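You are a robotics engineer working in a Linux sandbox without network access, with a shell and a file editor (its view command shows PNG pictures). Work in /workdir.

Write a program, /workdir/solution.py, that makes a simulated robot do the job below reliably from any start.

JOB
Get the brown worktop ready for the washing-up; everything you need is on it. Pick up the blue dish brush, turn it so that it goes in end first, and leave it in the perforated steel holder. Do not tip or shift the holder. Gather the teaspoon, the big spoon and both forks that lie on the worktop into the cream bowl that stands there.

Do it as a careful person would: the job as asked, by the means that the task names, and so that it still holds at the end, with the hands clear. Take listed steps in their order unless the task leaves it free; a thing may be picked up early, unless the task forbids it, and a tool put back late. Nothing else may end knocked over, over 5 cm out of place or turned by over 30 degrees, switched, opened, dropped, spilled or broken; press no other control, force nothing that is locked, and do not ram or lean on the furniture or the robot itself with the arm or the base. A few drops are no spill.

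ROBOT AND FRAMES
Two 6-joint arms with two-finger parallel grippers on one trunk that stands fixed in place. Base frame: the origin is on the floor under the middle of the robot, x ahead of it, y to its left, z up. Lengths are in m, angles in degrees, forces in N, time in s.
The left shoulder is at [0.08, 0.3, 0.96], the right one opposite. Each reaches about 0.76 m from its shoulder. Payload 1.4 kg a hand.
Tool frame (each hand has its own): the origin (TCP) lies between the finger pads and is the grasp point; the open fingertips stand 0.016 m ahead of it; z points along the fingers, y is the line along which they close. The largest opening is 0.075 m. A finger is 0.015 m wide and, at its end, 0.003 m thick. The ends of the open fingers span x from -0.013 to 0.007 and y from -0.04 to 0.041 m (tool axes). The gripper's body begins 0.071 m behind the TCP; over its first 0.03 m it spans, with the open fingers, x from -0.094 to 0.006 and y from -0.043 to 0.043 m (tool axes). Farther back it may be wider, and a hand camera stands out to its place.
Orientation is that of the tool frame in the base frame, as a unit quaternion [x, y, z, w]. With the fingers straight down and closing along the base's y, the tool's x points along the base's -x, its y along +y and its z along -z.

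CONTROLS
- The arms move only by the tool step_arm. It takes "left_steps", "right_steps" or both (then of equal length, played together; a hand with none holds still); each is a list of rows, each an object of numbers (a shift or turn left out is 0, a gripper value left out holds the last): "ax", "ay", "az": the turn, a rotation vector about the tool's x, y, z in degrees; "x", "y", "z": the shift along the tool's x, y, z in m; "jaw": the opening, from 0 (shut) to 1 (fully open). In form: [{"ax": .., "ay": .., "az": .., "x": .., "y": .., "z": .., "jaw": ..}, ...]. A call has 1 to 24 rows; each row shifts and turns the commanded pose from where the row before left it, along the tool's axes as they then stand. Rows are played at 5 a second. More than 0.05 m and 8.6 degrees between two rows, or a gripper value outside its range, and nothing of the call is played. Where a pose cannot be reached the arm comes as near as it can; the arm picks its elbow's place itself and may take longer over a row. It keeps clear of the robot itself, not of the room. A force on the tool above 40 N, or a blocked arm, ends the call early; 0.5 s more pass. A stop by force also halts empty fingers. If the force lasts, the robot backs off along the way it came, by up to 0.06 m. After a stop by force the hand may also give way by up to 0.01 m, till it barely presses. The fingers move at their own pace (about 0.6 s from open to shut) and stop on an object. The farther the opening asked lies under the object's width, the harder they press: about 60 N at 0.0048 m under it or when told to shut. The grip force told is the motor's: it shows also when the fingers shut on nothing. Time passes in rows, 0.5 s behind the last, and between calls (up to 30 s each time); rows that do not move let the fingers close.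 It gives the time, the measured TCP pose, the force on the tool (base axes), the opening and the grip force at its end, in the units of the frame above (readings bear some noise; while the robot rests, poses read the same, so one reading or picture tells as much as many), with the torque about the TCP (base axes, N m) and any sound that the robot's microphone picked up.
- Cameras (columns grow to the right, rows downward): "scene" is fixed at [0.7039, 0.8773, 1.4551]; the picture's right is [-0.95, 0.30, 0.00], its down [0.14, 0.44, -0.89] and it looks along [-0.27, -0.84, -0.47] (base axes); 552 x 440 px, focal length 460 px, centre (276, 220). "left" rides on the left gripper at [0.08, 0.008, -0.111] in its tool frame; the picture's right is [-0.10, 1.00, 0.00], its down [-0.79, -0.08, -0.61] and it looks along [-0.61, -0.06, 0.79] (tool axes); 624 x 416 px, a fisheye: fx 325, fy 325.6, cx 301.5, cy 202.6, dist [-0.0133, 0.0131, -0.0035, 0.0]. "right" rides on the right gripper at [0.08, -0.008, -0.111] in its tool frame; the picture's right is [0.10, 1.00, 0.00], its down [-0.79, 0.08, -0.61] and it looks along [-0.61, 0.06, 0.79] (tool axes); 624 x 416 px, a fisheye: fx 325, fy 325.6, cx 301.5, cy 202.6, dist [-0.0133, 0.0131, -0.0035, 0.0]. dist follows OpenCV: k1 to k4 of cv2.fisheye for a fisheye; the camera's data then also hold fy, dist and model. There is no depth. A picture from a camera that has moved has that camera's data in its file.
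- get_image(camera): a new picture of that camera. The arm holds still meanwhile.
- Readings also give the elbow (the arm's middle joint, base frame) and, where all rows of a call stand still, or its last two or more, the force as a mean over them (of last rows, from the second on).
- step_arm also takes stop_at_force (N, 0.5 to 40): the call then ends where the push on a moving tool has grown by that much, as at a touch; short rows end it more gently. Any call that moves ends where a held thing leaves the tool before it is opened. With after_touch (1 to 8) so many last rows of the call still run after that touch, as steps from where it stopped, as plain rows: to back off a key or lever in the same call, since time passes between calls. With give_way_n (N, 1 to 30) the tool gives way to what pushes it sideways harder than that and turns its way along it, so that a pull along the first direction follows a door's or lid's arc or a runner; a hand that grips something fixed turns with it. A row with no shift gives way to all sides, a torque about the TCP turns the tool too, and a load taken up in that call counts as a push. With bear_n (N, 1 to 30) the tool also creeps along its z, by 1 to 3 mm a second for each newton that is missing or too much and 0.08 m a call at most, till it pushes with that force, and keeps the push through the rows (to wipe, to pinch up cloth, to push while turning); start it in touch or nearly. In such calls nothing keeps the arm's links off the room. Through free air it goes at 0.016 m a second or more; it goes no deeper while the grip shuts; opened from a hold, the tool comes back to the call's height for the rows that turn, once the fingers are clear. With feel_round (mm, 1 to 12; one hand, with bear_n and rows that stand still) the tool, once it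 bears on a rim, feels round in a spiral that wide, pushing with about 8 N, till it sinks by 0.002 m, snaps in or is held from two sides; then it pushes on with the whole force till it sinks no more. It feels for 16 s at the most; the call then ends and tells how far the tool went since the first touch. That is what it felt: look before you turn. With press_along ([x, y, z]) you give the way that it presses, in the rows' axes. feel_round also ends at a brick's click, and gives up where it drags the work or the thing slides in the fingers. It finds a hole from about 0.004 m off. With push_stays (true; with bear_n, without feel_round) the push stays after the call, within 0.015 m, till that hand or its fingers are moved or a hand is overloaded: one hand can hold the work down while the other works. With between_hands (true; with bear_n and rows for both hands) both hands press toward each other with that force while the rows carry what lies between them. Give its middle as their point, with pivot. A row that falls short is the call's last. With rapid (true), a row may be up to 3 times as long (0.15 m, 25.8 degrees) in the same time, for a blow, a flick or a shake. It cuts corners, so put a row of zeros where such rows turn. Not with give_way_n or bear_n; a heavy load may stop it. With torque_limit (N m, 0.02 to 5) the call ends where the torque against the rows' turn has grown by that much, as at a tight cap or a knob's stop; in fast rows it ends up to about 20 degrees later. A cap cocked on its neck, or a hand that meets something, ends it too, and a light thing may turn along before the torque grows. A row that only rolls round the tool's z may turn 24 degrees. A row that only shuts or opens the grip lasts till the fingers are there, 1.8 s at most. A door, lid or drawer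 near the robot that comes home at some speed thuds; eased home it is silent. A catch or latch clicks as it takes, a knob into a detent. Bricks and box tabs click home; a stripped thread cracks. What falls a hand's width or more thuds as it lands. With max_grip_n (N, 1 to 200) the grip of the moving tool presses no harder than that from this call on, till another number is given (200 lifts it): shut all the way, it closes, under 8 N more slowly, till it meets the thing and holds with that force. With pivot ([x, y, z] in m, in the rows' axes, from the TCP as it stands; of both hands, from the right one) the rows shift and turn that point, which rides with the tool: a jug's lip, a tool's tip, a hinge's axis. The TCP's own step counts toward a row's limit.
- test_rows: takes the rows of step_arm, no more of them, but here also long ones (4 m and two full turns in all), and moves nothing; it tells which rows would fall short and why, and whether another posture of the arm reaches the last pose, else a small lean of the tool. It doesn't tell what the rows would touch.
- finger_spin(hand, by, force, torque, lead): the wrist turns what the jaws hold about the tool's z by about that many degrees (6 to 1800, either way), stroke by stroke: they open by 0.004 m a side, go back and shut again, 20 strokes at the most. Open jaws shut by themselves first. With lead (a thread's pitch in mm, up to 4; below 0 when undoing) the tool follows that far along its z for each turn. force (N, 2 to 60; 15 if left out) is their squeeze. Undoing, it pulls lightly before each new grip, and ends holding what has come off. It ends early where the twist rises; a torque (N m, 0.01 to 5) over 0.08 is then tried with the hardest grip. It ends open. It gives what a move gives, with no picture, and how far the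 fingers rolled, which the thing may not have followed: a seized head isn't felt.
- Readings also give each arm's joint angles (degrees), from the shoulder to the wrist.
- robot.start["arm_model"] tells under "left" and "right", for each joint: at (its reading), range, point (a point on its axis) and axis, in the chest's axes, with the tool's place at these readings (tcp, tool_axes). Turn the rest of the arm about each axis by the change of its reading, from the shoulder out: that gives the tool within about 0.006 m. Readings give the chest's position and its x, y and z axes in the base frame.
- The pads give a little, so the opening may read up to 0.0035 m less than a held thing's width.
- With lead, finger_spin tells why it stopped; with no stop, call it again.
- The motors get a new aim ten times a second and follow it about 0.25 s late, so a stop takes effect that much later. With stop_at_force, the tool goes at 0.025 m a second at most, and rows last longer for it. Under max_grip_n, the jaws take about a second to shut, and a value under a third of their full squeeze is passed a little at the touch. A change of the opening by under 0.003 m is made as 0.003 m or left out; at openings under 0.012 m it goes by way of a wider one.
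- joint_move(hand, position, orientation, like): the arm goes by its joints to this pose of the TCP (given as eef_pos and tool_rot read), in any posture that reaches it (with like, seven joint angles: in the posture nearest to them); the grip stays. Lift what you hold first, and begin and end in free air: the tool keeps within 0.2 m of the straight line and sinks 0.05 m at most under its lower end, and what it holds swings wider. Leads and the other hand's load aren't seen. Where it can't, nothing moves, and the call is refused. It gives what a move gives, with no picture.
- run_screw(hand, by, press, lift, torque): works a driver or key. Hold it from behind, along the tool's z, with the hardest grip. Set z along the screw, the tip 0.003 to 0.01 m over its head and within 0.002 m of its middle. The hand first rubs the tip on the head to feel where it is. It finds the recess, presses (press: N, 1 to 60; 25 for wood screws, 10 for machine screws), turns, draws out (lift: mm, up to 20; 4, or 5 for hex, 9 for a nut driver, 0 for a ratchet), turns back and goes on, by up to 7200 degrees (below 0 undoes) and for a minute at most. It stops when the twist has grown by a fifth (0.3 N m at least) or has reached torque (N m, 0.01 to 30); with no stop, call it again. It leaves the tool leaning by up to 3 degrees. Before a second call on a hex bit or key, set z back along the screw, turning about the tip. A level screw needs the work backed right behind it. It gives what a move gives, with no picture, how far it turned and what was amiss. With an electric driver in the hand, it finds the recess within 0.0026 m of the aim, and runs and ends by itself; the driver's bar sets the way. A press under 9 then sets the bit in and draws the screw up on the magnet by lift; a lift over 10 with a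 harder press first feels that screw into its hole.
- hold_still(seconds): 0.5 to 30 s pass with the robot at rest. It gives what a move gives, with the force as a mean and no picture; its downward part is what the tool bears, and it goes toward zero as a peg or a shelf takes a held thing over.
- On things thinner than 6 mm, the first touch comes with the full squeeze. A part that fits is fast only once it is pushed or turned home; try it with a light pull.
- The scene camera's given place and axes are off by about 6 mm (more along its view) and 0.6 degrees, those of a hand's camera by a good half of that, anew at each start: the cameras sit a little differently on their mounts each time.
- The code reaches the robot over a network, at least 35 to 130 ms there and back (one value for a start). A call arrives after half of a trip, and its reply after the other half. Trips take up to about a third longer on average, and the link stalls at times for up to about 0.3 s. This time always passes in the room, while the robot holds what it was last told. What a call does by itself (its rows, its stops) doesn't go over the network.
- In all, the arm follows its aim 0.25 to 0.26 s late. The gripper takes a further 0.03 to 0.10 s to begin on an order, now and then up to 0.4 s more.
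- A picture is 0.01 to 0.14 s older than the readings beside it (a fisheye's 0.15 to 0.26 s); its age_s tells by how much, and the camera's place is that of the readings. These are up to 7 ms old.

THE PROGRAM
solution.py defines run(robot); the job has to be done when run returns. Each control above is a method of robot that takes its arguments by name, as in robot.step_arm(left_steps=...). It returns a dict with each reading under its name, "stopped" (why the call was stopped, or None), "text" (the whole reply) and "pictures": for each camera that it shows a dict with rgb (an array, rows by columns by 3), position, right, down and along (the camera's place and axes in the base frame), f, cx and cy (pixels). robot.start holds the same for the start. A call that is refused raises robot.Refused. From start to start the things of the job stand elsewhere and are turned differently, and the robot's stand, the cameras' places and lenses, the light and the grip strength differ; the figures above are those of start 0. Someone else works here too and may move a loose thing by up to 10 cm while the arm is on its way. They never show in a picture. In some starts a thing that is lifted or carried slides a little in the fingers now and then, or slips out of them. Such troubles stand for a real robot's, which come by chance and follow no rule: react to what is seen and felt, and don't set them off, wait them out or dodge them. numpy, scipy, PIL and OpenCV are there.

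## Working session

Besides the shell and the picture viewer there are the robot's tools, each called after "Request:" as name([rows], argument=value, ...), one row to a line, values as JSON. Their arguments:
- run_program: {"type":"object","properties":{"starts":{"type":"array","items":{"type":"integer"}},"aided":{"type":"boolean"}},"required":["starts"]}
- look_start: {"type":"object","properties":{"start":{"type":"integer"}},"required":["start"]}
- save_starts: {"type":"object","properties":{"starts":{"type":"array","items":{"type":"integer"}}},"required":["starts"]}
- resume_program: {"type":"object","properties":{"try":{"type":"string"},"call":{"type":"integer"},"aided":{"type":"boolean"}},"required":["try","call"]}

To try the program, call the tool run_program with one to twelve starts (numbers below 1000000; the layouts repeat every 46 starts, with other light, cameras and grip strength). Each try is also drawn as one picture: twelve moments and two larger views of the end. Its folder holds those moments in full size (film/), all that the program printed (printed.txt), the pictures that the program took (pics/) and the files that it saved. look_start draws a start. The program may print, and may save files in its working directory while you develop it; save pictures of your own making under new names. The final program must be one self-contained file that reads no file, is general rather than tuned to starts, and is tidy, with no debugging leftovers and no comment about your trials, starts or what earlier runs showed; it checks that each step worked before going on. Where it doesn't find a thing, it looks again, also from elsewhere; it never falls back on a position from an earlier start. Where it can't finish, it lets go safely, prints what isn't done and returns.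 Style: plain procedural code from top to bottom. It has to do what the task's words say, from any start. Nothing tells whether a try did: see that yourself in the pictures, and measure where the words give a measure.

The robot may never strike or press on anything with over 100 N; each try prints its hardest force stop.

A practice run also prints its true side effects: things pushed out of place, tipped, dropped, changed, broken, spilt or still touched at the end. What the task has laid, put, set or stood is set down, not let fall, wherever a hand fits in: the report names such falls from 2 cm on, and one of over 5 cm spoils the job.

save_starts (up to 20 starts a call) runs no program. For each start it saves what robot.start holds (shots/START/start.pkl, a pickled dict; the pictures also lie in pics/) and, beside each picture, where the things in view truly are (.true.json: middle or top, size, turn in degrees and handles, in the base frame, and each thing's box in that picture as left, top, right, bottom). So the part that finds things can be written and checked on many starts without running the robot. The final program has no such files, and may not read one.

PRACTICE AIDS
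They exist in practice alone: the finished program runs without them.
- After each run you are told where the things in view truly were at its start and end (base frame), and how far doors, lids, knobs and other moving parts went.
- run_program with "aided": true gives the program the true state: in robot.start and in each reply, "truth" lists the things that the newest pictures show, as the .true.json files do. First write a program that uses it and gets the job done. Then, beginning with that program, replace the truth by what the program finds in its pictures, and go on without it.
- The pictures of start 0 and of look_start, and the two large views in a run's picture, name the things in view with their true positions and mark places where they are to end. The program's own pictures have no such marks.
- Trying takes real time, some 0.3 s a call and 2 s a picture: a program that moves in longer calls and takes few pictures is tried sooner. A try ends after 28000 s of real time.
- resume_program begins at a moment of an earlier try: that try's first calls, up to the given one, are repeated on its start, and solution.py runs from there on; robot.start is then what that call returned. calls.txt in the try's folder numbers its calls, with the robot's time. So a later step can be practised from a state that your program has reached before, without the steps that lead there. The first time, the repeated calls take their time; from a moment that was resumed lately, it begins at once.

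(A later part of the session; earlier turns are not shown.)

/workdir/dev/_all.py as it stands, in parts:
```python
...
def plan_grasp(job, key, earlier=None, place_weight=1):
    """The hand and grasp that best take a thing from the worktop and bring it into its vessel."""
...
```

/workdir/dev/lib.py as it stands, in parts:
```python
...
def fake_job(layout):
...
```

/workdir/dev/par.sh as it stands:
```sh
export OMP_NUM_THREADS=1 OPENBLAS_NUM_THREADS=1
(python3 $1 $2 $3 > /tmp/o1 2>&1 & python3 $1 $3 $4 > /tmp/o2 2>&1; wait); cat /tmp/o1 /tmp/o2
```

```bash
cd /workdir/dev && cat > t_plan2.py <<'E'
from lib import *
for s in range(int(sys.argv[1]),int(sys.argv[2])):
    if s==28: continue
    job=fake_job(s); del job.things['brush']; out=f'{s:2d}'
    for key in ['big spoon','teaspoon','fork','other fork']:
        th=job.things[key]; pl=plan_grasp(job,key); r=pl.rows; del job.things[key]
        if pl.score<-1.7 or max(pl.dbg)>.05: print(f"{s:2d} {key:10s} x{th.p[0]:.2f} y{th.p[1]:5.2f} yaw{np.degrees(np.arctan2(th.R[1,0],th.R[0,0])):5.0f} bowl{job.things['bowl'].p[:2]} {pl.hand[0]} f{int(pl.flip>0)} sc{pl.score:6.2f} br",np.round(pl.dbg,2),f"s{r[0]*1e3:3.0f}",np.degrees(r[1:4]).round().astype(int),'|',np.degrees(r[4:7]).round().astype(int),(r[7:]*1e3).round().astype(int))
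        elif s%23==1: print('  typical',key,pl.hand,round(pl.score,2),f"s{r[0]*1e3:3.0f}",np.degrees(r[1:4]).round().astype(int),'|',np.degrees(r[4:7]).round().astype(int),(r[7:]*1e3).round().astype(int))
E
time sh par.sh t_plan2.py 0 23 46
```

```text
 0 big spoon  x0.52 y-0.34 yaw    0 bowl[ 0.51 -0.07] r f0 sc -2.33 br [0. 0.] s -6 [24  0 -2] | [24 11  0] [-22 -10  54]
 0 fork       x0.52 y 0.08 yaw  179 bowl[ 0.51 -0.07] l f1 sc -2.55 br [0. 0.] s -2 [29  0  1] | [143  11  -5] [ 22 -17  53]
 0 other fork x0.52 y 0.33 yaw  -52 bowl[ 0.51 -0.07] l f0 sc -2.59 br [0. 0.] s -7 [39  0  1] | [-55  11   1] [-16  23  53]
 1 big spoon  x0.43 y-0.14 yaw   -2 bowl[0.43 0.15] l f0 sc -2.36 br [0. 0.] s -4 [31 -1 -1] | [47 10  1] [-16 -17  54]
  typical teaspoon left -0.95 s -2 [15  0  0] | [-52  11   0] [-5  6 42]
 1 fork       x0.52 y 0.28 yaw   -8 bowl[0.43 0.15] l f0 sc -2.44 br [0. 0.] s -7 [11  0  1] | [-50  11   1] [-18  21  53]
 1 other fork x0.48 y 0.41 yaw -156 bowl[0.43 0.15] l f1 sc -2.43 br [0. 0.] s-12 [5 0 0] | [163  11   0] [27 -8 53]
 2 big spoon  x0.52 y-0.28 yaw    0 bowl[0.46 0.01] r f0 sc -2.31 br [0. 0.] s -5 [5 2 0] | [293  11   5] [-9 22 54]
 2 fork       x0.55 y 0.13 yaw    0 bowl[0.46 0.01] l f0 sc -2.51 br [0. 0.] s-15 [13  2 -3] | [251  10   7] [ 9 25 54]
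 2 other fork x0.58 y 0.28 yaw   66 bowl[0.46 0.01] l f0 sc -2.51 br [0. 0.] s -4 [14 -5  1] | [43 11 -4] [-20 -19  53]
 3 big spoon  x0.52 y-0.34 yaw    0 bowl[ 0.52 -0.04] r f0 sc -2.36 br [0. 0.] s-14 [27  0  1] | [44 10 -2] [-17 -17  54]
 3 fork       x0.66 y 0.10 yaw  180 bowl[ 0.52 -0.04] l f1 sc -2.60 br [0. 0.] s -2 [38  0 -1] | [145  10   1] [ 21 -15  54]
 3 other fork x0.47 y 0.28 yaw   12 bowl[ 0.52 -0.04] l f0 sc -2.62 br [0. 0.] s -4 [-1  2  1] | [213  10  14] [23 14 54]
 4 big spoon  x0.49 y-0.27 yaw  180 bowl[0.56 0.04] r f1 sc -2.39 br [0. 0.] s -6 [35  0 -1] | [210  11   0] [22 12 53]
 4 fork       x0.57 y 0.20 yaw -175 bowl[0.56 0.04] l f1 sc -2.50 br [0. 0.] s -7 [26  0  0] | [158  11  -1] [ 26 -10  53]
 4 other fork x0.54 y 0.44 yaw  -96 bowl[0.56 0.04] l f1 sc -2.51 br [0. 0.] s-10 [27  0 -2] | [148  11   0] [ 24 -15  53]
 5 big spoon  x0.47 y-0.39 yaw    0 bowl[ 0.52 -0.09] r f0 sc -2.31 br [0. 0.] s -3 [5 2 0] | [278  11   5] [-4 24 54]
 5 fork       x0.50 y 0.05 yaw -177 bowl[ 0.52 -0.09] r f1 sc -2.50 br [0. 0.] s -4 [24  1 -1] | [195  11   1] [26  8 53]
 5 other fork x0.38 y 0.18 yaw  -78 bowl[ 0.52 -0.09] r f1 sc -2.57 br [0. 0.] s -6 [31  0 -4] | [231  10   3] [17 19 55]
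 6 big spoon  x0.48 y-0.35 yaw -180 bowl[ 0.53 -0.05] r f1 sc -2.31 br [0. 0.] s -5 [19  0  1] | [214  11  -1] [20 13 54]
 6 fork       x0.62 y 0.08 yaw   -5 bowl[ 0.53 -0.05] l f0 sc -2.88 br [0. 0.] s -9 [33  0 -2] | [-18   3  -5] [-13   3  61]
 6 other fork x0.48 y 0.18 yaw -159 bowl[ 0.53 -0.05] l f1 sc -2.53 br [0. 0.] s -8 [30  0  1] | [146  11   1] [ 23 -16  53]
 7 big spoon  x0.47 y-0.34 yaw    0 bowl[ 0.51 -0.07] r f0 sc -2.30 br [0. 0.] s -8 [ 0 -2 -1] | [143  10  -2] [ 19 -14  54]
 7 fork       x0.57 y 0.06 yaw   -7 bowl[ 0.51 -0.07] l f0 sc -2.62 br [0. 0.] s -7 [38 -1 -2] | [-13  11  -6] [-27   6  53]
 7 other fork x0.61 y 0.28 yaw   75 bowl[ 0.51 -0.07] l f0 sc -2.74 br [0. 0.] s -9 [33 -3 -8] | [-11  11 -10] [-27   5  53]
 8 big spoon  x0.46 y-0.24 yaw    4 bowl[0.42 0.04] r f0 sc -2.33 br [0. 0.] s-10 [23  0  1] | [71 11 -3] [ -8 -23  54]
 8 fork       x0.52 y 0.21 yaw    4 bowl[0.42 0.04] l f0 sc -2.44 br [0. 0.] s-10 [ 5  0 -2] | [58 11 -2] [-15 -23  53]
 8 other fork x0.48 y 0.38 yaw -139 bowl[0.42 0.04] l f1 sc -2.43 br [0. 0.] s-10 [5 0 0] | [76 11 -1] [ -6 -27  53]
 9 big spoon  x0.51 y-0.25 yaw   -2 bowl[0.46 0.05] r f0 sc -2.35 br [0. 0.] s -7 [ 4 -3  1] | [147  11  -9] [ 20 -13  54]
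 9 fork       x0.64 y 0.16 yaw   51 bowl[0.46 0.05] l f0 sc -3.32 br [0.05 0.  ] s  8 [ 24 -16  -6] | [45  3  2] [-4 -3 63]
 9 other fork x0.53 y 0.38 yaw   15 bowl[0.46 0.05] l f0 sc -2.46 br [0. 0.] s -9 [11  1  0] | [251  11   5] [ 9 26 53]
10 big spoon  x0.42 y-0.34 yaw    0 bowl[ 0.42 -0.06] r f0 sc -2.29 br [0. 0.] s -6 [13  1  0] | [-22  10   1] [-22   8  54]
10 fork       x0.56 y 0.10 yaw  160 bowl[ 0.42 -0.06] l f1 sc -2.48 br [0. 0.] s-13 [20  0 -2] | [185  11   3] [27  2 53]
10 other fork x0.57 y 0.32 yaw -172 bowl[ 0.42 -0.06] l f1 sc -2.46 br [0. 0.] s -9 [17  0 -3] | [147  11   1] [ 23 -15  53]
11 big spoon  x0.47 y-0.28 yaw    0 bowl[ 0.51 -0.02] r f0 sc -2.35 br [0. 0.] s-10 [ 5  6 -1] | [281  11   6] [-5 23 54]
11 fork       x0.53 y 0.13 yaw   11 bowl[ 0.51 -0.02] l f0 sc -2.56 br [0. 0.] s-14 [32  0  1] | [-34  10   0] [-20  15  55]
11 other fork x0.47 y 0.44 yaw   56 bowl[ 0.51 -0.02] l f0 sc -2.55 br [0. 0.] s-10 [33  0  0] | [-21  11  -2] [-26   9  53]
12 big spoon  x0.48 y-0.32 yaw -171 bowl[ 0.53 -0.07] r f1 sc -2.31 br [0. 0.] s -9 [19  0 -1] | [203  11   1] [23  9 54]
12 fork       x0.52 y 0.06 yaw    2 bowl[ 0.53 -0.07] r f0 sc -2.51 br [0. 0.] s-13 [27  0  0] | [45 11 -1] [-20 -20  53]
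12 other fork x0.41 y 0.31 yaw    5 bowl[ 0.53 -0.07] l f0 sc -2.63 br [0. 0.] s -8 [42  0 -1] | [-30  11  -4] [-24  14  53]
13 big spoon  x0.47 y-0.34 yaw    0 bowl[ 0.41 -0.06] r f0 sc -2.30 br [0. 0.] s -2 [15  0 -1] | [96 10  0] [  2 -23  54]
13 fork       x0.45 y 0.10 yaw    5 bowl[ 0.41 -0.06] r f0 sc -2.48 br [0. 0.] s-12 [22  0  1] | [108  11   0] [  9 -26  53]
13 other fork x0.45 y 0.20 yaw -154 bowl[ 0.41 -0.06] l f1 sc -2.46 br [0. 0.] s -7 [16  0  2] | [103  11   1] [  6 -27  53]
14 big spoon  x0.47 y-0.39 yaw    0 bowl[ 0.45 -0.11] r f0 sc -2.29 br [0. 0.] s-13 [10  1 -1] | [282  11   1] [-5 23 54]
14 fork       x0.62 y-0.02 yaw  -71 bowl[ 0.45 -0.11] l f0 sc -2.84 br [0. 0.] s  3 [46  6  0] | [-33   8  -5] [-20  10  57]
14 other fork x0.40 y 0.18 yaw  104 bowl[ 0.45 -0.11] l f1 sc -2.51 br [0. 0.] s -6 [27  0  1] | [108  11  -3] [  8 -26  53]
15 big spoon  x0.48 y-0.30 yaw   18 bowl[ 0.59 -0.05] r f0 sc -2.46 br [0. 0.] s-12 [41  0  1] | [43 11 -2] [-17 -18  54]
15 fork       x0.54 y 0.10 yaw  171 bowl[ 0.59 -0.05] l f1 sc -2.66 br [0. 0.] s-10 [42  1  4] | [146  11  -2] [ 22 -17  53]
15 other fork x0.56 y 0.20 yaw   13 bowl[ 0.59 -0.05] l f0 sc -2.78 br [0. 0.] s-13 [46  0 -5] | [-20   8  -6] [-21   7  57]
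16 big spoon  x0.57 y-0.20 yaw    0 bowl[0.47 0.06] r f0 sc -2.38 br [0. 0.] s -4 [32  0  2] | [46 10  0] [-17 -16  54]
16 fork       x0.60 y 0.25 yaw    4 bowl[0.47 0.06] l f0 sc -2.47 br [0. 0.] s -9 [18  0 -1] | [ 8 10 -3] [-26  -4  54]
16 other fork x0.56 y 0.38 yaw  -94 bowl[0.47 0.06] l f1 sc -2.51 br [0. 0.] s-14 [15 -4 -3] | [125  11   0] [ 16 -23  53]
17 big spoon  x0.47 y-0.28 yaw    0 bowl[ 0.49 -0.01] r f0 sc -2.35 br [0. 0.] s -8 [27  0 -2] | [72 10 -3] [ -7 -23  54]
17 fork       x0.54 y 0.14 yaw    8 bowl[ 0.49 -0.01] l f0 sc -2.53 br [0. 0.] s -7 [28  0 -2] | [295  10   3] [-11  24  54]
17 other fork x0.60 y 0.28 yaw  142 bowl[ 0.49 -0.01] l f1 sc -2.48 br [0. 0.] s -5 [22  0  0] | [101  11  -2] [  6 -27  53]
18 big spoon  x0.52 y-0.28 yaw    0 bowl[ 0.53 -0.01] r f0 sc -2.38 br [0. 0.] s -6 [34  0 -1] | [58 10 -2] [-13 -20  54]
18 fork       x0.58 y 0.16 yaw   13 bowl[ 0.53 -0.01] l f0 sc -2.56 br [0. 0.] s-11 [34  0 -2] | [-18  11  -2] [-26   8  53]
18 other fork x0.57 y 0.45 yaw  -47 bowl[ 0.53 -0.01] l f0 sc -2.65 br [0. 0.] s -7 [19  5  1] | [254  11  13] [ 7 27 53]
19 big spoon  x0.42 y-0.38 yaw    2 bowl[ 0.49 -0.13] r f0 sc -2.30 br [0. 0.] s-10 [ 7 -1  0] | [110  11  -3] [  8 -22  54]
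19 fork       x0.59 y 0.05 yaw -176 bowl[ 0.49 -0.13] l f1 sc -2.58 br [0. 0.] s -3 [37  0 -2] | [118  11  -2] [ 13 -25  53]
19 other fork x0.49 y 0.20 yaw  -97 bowl[ 0.49 -0.13] l f1 sc -2.75 br [0. 0.] s  3 [35 -6 -4] | [144   9   6] [ 19 -14  56]
20 big spoon  x0.41 y-0.37 yaw    5 bowl[ 0.49 -0.05] r f0 sc -2.31 br [0. 0.] s-13 [ 2  1 -1] | [283  10   5] [-5 23 54]
20 fork       x0.50 y 0.08 yaw    0 bowl[ 0.49 -0.05] l f0 sc -2.56 br [0. 0.] s-15 [31  0 -2] | [-17  11  -4] [-26   8  53]
20 other fork x0.56 y 0.34 yaw  -42 bowl[ 0.49 -0.05] l f0 sc -2.55 br [0. 0.] s-16 [31  0 -2] | [-29  11  -1] [-24  13  53]
21 big spoon  x0.49 y-0.28 yaw   23 bowl[0.44 0.01] r f0 sc -2.32 br [0. 0.] s -6 [19 -1  0] | [84 10 -5] [ -2 -23  54]
21 fork       x0.50 y 0.16 yaw -175 bowl[0.44 0.01] l f1 sc -2.44 br [0. 0.] s-10 [10  0 -2] | [138  11  -1] [ 21 -18  53]
21 other fork x0.46 y 0.31 yaw -127 bowl[0.44 0.01] l f1 sc -2.44 br [0. 0.] s -7 [10  0 -1] | [85 11 -1] [ -3 -28  53]
22 big spoon  x0.49 y-0.15 yaw -169 bowl[0.48 0.02] r f1 sc -2.31 br [0. 0.] s -6 [20  0 -1] | [212  11  -1] [20 13 54]
22 fork       x0.62 y 0.16 yaw  -89 bowl[0.48 0.02] l f0 sc -2.78 br [0. 0.] s  0 [10 16 -3] | [245  11  -1] [11 25 53]
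22 other fork x0.44 y 0.33 yaw   34 bowl[0.48 0.02] l f0 sc -2.49 br [0. 0.] s -5 [4 4 0] | [238  11   6] [14 23 53]
23 big spoon  x0.51 y-0.41 yaw  177 bowl[ 0.52 -0.09] r f1 sc -2.30 br [0. 0.] s -4 [15  1 -2] | [189  10  -2] [23  4 54]
23 fork       x0.60 y 0.06 yaw -170 bowl[ 0.52 -0.09] r f1 sc -2.67 br [0. 0.] s  4 [44  0 -2] | [228  11  -1] [18 21 53]
23 other fork x0.54 y 0.23 yaw  121 bowl[ 0.52 -0.09] l f1 sc -2.56 br [0. 0.] s -1 [34  0  0] | [145  11  -2] [ 23 -15  53]
24 big spoon  x0.52 y-0.34 yaw    0 bowl[ 0.47 -0.07] r f0 sc -2.30 br [0. 0.] s -1 [ 9 -2  0] | [132  11  -3] [ 16 -18  54]
  typical teaspoon right -0.93 s -5 [3 0 0] | [169  11   0] [ 8 -1 42]
24 fork       x0.61 y-0.01 yaw  102 bowl[ 0.47 -0.07] l f1 sc -2.79 br [0. 0.] s  2 [44  4  5] | [197  11   5] [25 12 54]
24 other fork x0.56 y 0.34 yaw -149 bowl[ 0.47 -0.07] l f1 sc -2.50 br [0. 0.] s -5 [25  0 -1] | [145  11  -2] [ 23 -15  53]
25 big spoon  x0.47 y-0.34 yaw    0 bowl[ 0.49 -0.07] r f0 sc -2.31 br [0. 0.] s -2 [5 2 2] | [284  10   3] [-6 23 54]
25 fork       x0.57 y 0.09 yaw  -11 bowl[ 0.49 -0.07] r f0 sc -2.76 br [0. 0.] s -7 [46  2  7] | [72 10 -4] [ -6 -24  55]
25 other fork x0.41 y 0.37 yaw  117 bowl[ 0.49 -0.07] l f1 sc -2.51 br [0. 0.] s-10 [28  0 -1] | [127  11   1] [ 16 -22  53]
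26 big spoon  x0.47 y-0.34 yaw    0 bowl[ 0.44 -0.06] r f0 sc -2.29 br [0. 0.] s-10 [2 0 0] | [285  11   0] [-7 23 54]
26 fork       x0.56 y 0.10 yaw  168 bowl[ 0.44 -0.06] l f1 sc -2.47 br [0. 0.] s -6 [19  0  1] | [136  11   1] [ 20 -19  53]
26 other fork x0.51 y 0.23 yaw    3 bowl[ 0.44 -0.06] l f0 sc -2.53 br [0. 0.] s-11 [28 -1  0] | [-1 11 -2] [-28  -1  53]
27 big spoon  x0.47 y-0.30 yaw -179 bowl[ 0.58 -0.  ] r f1 sc -2.39 br [0. 0.] s  5 [32  1  2] | [211  11   3] [21 12 54]
27 fork       x0.50 y 0.13 yaw    0 bowl[ 0.58 -0.  ] l f0 sc -2.84 br [0. 0.] s  1 [34  7  1] | [281  11  15] [-5 27 53]
27 other fork x0.51 y 0.33 yaw  106 bowl[ 0.58 -0.  ] l f1 sc -2.58 br [0. 0.] s  1 [33  0  0] | [157  11   4] [ 25 -11  53]
29 big spoon  x0.47 y-0.28 yaw    0 bowl[0.42 0.03] r f0 sc -2.29 br [0. 0.] s-12 [ 0 -1  0] | [160  10  -1] [22 -8 54]
29 fork       x0.54 y 0.15 yaw    3 bowl[0.42 0.03] l f0 sc -2.44 br [0. 0.] s-12 [ 9  0 -1] | [73 11 -2] [ -8 -27  53]
29 other fork x0.62 y 0.35 yaw  105 bowl[0.42 0.03] l f0 sc -2.87 br [0. 0.] s -4 [  0 -12   2] | [ 8  3 -3] [-5 -1 63]
30 big spoon  x0.38 y-0.39 yaw  -88 bowl[ 0.44 -0.06] r f1 sc -2.29 br [0. 0.] s -8 [7 0 0] | [153  11  -1] [ 21 -11  54]
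30 fork       x0.50 y 0.08 yaw    0 bowl[ 0.44 -0.06] r f0 sc -2.52 br [0. 0.] s -8 [29  0  2] | [93 11  1] [  1 -28  53]
30 other fork x0.59 y 0.37 yaw  -81 bowl[ 0.44 -0.06] l f0 sc -2.62 br [0. 0.] s-12 [ 8 10  2] | [257  10   7] [ 5 26 54]
31 big spoon  x0.52 y-0.39 yaw    0 bowl[ 0.48 -0.05] r f0 sc -2.31 br [0. 0.] s-10 [ 5 -3  1] | [126  11  -4] [ 14 -19  54]
31 fork       x0.64 y-0.03 yaw   81 bowl[ 0.48 -0.05] r f0 sc -2.91 br [0. 0.] s -5 [ 46  -4 -13] | [ 4 10  0] [-26  -1  54]
31 other fork x0.58 y 0.30 yaw -113 bowl[ 0.48 -0.05] l f1 sc -2.50 br [0. 0.] s -4 [24 -1 -1] | [127  11   1] [ 17 -22  53]
32 big spoon  x0.49 y-0.34 yaw  176 bowl[ 0.48 -0.05] r f1 sc -2.29 br [0. 0.] s -7 [11  0  0] | [258  11   2] [ 5 23 54]
32 fork       x0.55 y 0.08 yaw    0 bowl[ 0.48 -0.05] l f0 sc -2.53 br [0. 0.] s-11 [31  0 -1] | [-38  11  -1] [-22  17  53]
32 other fork x0.51 y 0.32 yaw   -3 bowl[ 0.48 -0.05] l f0 sc -2.56 br [0. 0.] s -2 [33  0 -2] | [-26  11  -2] [-24  13  53]
33 big spoon  x0.51 y-0.28 yaw    1 bowl[0.48 0.02] r f0 sc -2.35 br [0. 0.] s-10 [28  0  1] | [19 10  0] [-22  -8  54]
33 fork       x0.64 y 0.10 yaw   78 bowl[0.48 0.02] l f0 sc -3.14 br [0.02 0.  ] s  0 [  0 -22  -1] | [12  9 -5] [-25  -2  55]
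33 other fork x0.52 y 0.34 yaw -132 bowl[0.48 0.02] l f1 sc -2.47 br [0. 0.] s -4 [15  0 -3] | [117  11  -2] [ 13 -24  53]
34 big spoon  x0.47 y-0.34 yaw    0 bowl[ 0.55 -0.06] r f0 sc -2.38 br [0. 0.] s -9 [0 5 4] | [279  11   7] [-5 25 53]
34 fork       x0.52 y 0.07 yaw  176 bowl[ 0.55 -0.06] l f1 sc -2.56 br [0. 0.] s -5 [34  0  2] | [145  11   1] [ 23 -16  53]
34 other fork x0.62 y 0.18 yaw  179 bowl[ 0.55 -0.06] l f1 sc -2.59 br [0. 0.] s -4 [35  0  4] | [136  10   1] [ 18 -19  54]
35 big spoon  x0.45 y-0.23 yaw  176 bowl[ 0.44 -0.01] r f1 sc -2.29 br [0. 0.] s -6 [8 0 0] | [215  11  -1] [19 14 54]
35 fork       x0.45 y 0.15 yaw    8 bowl[ 0.44 -0.01] l f0 sc -2.45 br [0. 0.] s-12 [ 1 -2  0] | [65 11 -3] [-12 -25  53]
35 other fork x0.42 y 0.41 yaw  -51 bowl[ 0.44 -0.01] l f0 sc -2.44 br [0. 0.] s -9 [1 0 2] | [204  11   3] [25 11 53]
36 big spoon  x0.47 y-0.34 yaw    0 bowl[ 0.48 -0.07] r f0 sc -2.32 br [0. 0.] s-13 [ 3 -2 -2] | [117  11  -4] [ 10 -22  54]
36 fork       x0.54 y 0.08 yaw -170 bowl[ 0.48 -0.07] l f1 sc -2.50 br [0. 0.] s -3 [25  0  0] | [128  11  -1] [ 17 -22  53]
36 other fork x0.41 y 0.26 yaw   14 bowl[ 0.48 -0.07] l f0 sc -2.55 br [0. 0.] s-10 [0 6 0] | [210  11   9] [24 14 53]
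37 big spoon  x0.53 y-0.29 yaw    0 bowl[ 0.56 -0.02] r f0 sc -2.44 br [0. 0.] s-13 [37  0 -3] | [29 10  1] [-19 -11  55]
37 fork       x0.55 y 0.13 yaw    0 bowl[ 0.56 -0.02] l f0 sc -2.62 br [0. 0.] s-10 [42  0  0] | [-47  11   1] [-19  20  53]
37 other fork x0.62 y 0.30 yaw -131 bowl[ 0.56 -0.02] l f1 sc -2.79 br [0. 0.] s  5 [18 -8 -5] | [220  11  15] [21 18 53]
38 big spoon  x0.47 y-0.23 yaw    0 bowl[0.5  0.03] r f0 sc -2.41 br [0. 0.] s -9 [32 -1 -3] | [53 11 -6] [-13 -20  54]
38 fork       x0.47 y 0.17 yaw  -13 bowl[0.5  0.03] l f0 sc -2.51 br [0. 0.] s-14 [ 5 -4 -1] | [54 11 -7] [-16 -22  53]
38 other fork x0.43 y 0.44 yaw  -16 bowl[0.5  0.03] l f0 sc -2.52 br [0. 0.] s-10 [8 4 3] | [247  11   8] [10 26 53]
39 big spoon  x0.48 y-0.26 yaw   12 bowl[0.44 0.02] r f0 sc -2.31 br [0. 0.] s -5 [ 1 -4  1] | [136  11  -3] [ 17 -17  54]
39 fork       x0.58 y 0.05 yaw  -85 bowl[0.44 0.02] l f1 sc -2.58 br [0. 0.] s-13 [-15  -5   1] | [262  11   1] [ 5 27 53]
39 other fork x0.52 y 0.29 yaw   70 bowl[0.44 0.02] l f1 sc -2.45 br [0. 0.] s-10 [7 1 1] | [66 11 -4] [-12 -25  53]
40 big spoon  x0.50 y-0.31 yaw -172 bowl[0.54 0.  ] r f1 sc -2.34 br [0. 0.] s -3 [26  0  0] | [197  11  -1] [23  7 54]
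40 fork       x0.60 y 0.16 yaw    6 bowl[0.54 0.  ] l f0 sc -2.57 br [0. 0.] s-11 [33  0 -1] | [-15  11  -5] [-26   7  53]
40 other fork x0.52 y 0.37 yaw   -2 bowl[0.54 0.  ] l f0 sc -2.59 br [0. 0.] s-14 [35  0  0] | [ 1 11 -5] [-28  -1  53]
41 big spoon  x0.52 y-0.28 yaw    0 bowl[ 0.46 -0.01] r f0 sc -2.31 br [0. 0.] s -7 [7 2 2] | [287  11   4] [-7 23 54]
41 fork       x0.53 y 0.13 yaw   -8 bowl[ 0.46 -0.01] l f0 sc -2.48 br [0. 0.] s-10 [23  0  0] | [-19  11   0] [-26   9  53]
41 other fork x0.50 y 0.43 yaw -101 bowl[ 0.46 -0.01] l f0 sc -2.45 br [0. 0.] s-11 [0 2 1] | [210  11   3] [24 14 53]
42 big spoon  x0.42 y-0.24 yaw    1 bowl[0.44 0.08] r f0 sc -2.34 br [0. 0.] s -9 [-4  3  0] | [292  10   6] [-10  21  54]
42 fork       x0.61 y 0.22 yaw -171 bowl[0.44 0.08] l f1 sc -2.48 br [0. 0.] s -8 [22  0  1] | [207  11   0] [25 12 53]
42 other fork x0.57 y 0.38 yaw -136 bowl[0.44 0.08] l f1 sc -2.45 br [0. 0.] s -9 [16  0 -1] | [122  11   0] [ 14 -24  53]
43 big spoon  x0.52 y-0.28 yaw    0 bowl[ 0.46 -0.05] r f0 sc -2.30 br [0. 0.] s -3 [ 7 -1 -1] | [141  11  -3] [ 19 -15  54]
43 fork       x0.53 y 0.12 yaw  -34 bowl[ 0.46 -0.05] l f0 sc -2.54 br [0. 0.] s -2 [31  0 -2] | [289  11   0] [-9 26 53]
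43 other fork x0.54 y 0.33 yaw  162 bowl[ 0.46 -0.05] l f1 sc -2.47 br [0. 0.] s -6 [20  0  1] | [138  11  -2] [ 21 -18  53]
44 big spoon  x0.47 y-0.39 yaw    0 bowl[ 0.46 -0.1 ] r f0 sc -2.29 br [0. 0.] s-10 [6 0 0] | [129  10  -2] [ 15 -18  54]
44 fork       x0.52 y 0.06 yaw  -11 bowl[ 0.46 -0.1 ] l f0 sc -2.63 br [0. 0.] s -2 [38  0  0] | [-3 11 -8] [-28   0  53]
44 other fork x0.47 y 0.28 yaw  -77 bowl[ 0.46 -0.1 ] l f1 sc -2.64 br [0. 0.] s -8 [ 4 -8  0] | [228  11  13] [19 20 53]
45 big spoon  x0.52 y-0.18 yaw    0 bowl[0.48 0.1 ] r f0 sc -2.45 br [0. 0.] s -4 [42  0 -1] | [70 10 -3] [ -8 -23  54]
45 fork       x0.58 y 0.26 yaw -178 bowl[0.48 0.1 ] l f1 sc -2.46 br [0. 0.] s -7 [17  0 -2] | [142  11   0] [ 22 -17  53]
45 other fork x0.60 y 0.36 yaw  155 bowl[0.48 0.1 ] l f1 sc -2.48 br [0. 0.] s -5 [21  0  1] | [155  11   0] [ 25 -12  53]
real	5m3.000s
user	9m40.482s
sys	0m0.159s
```

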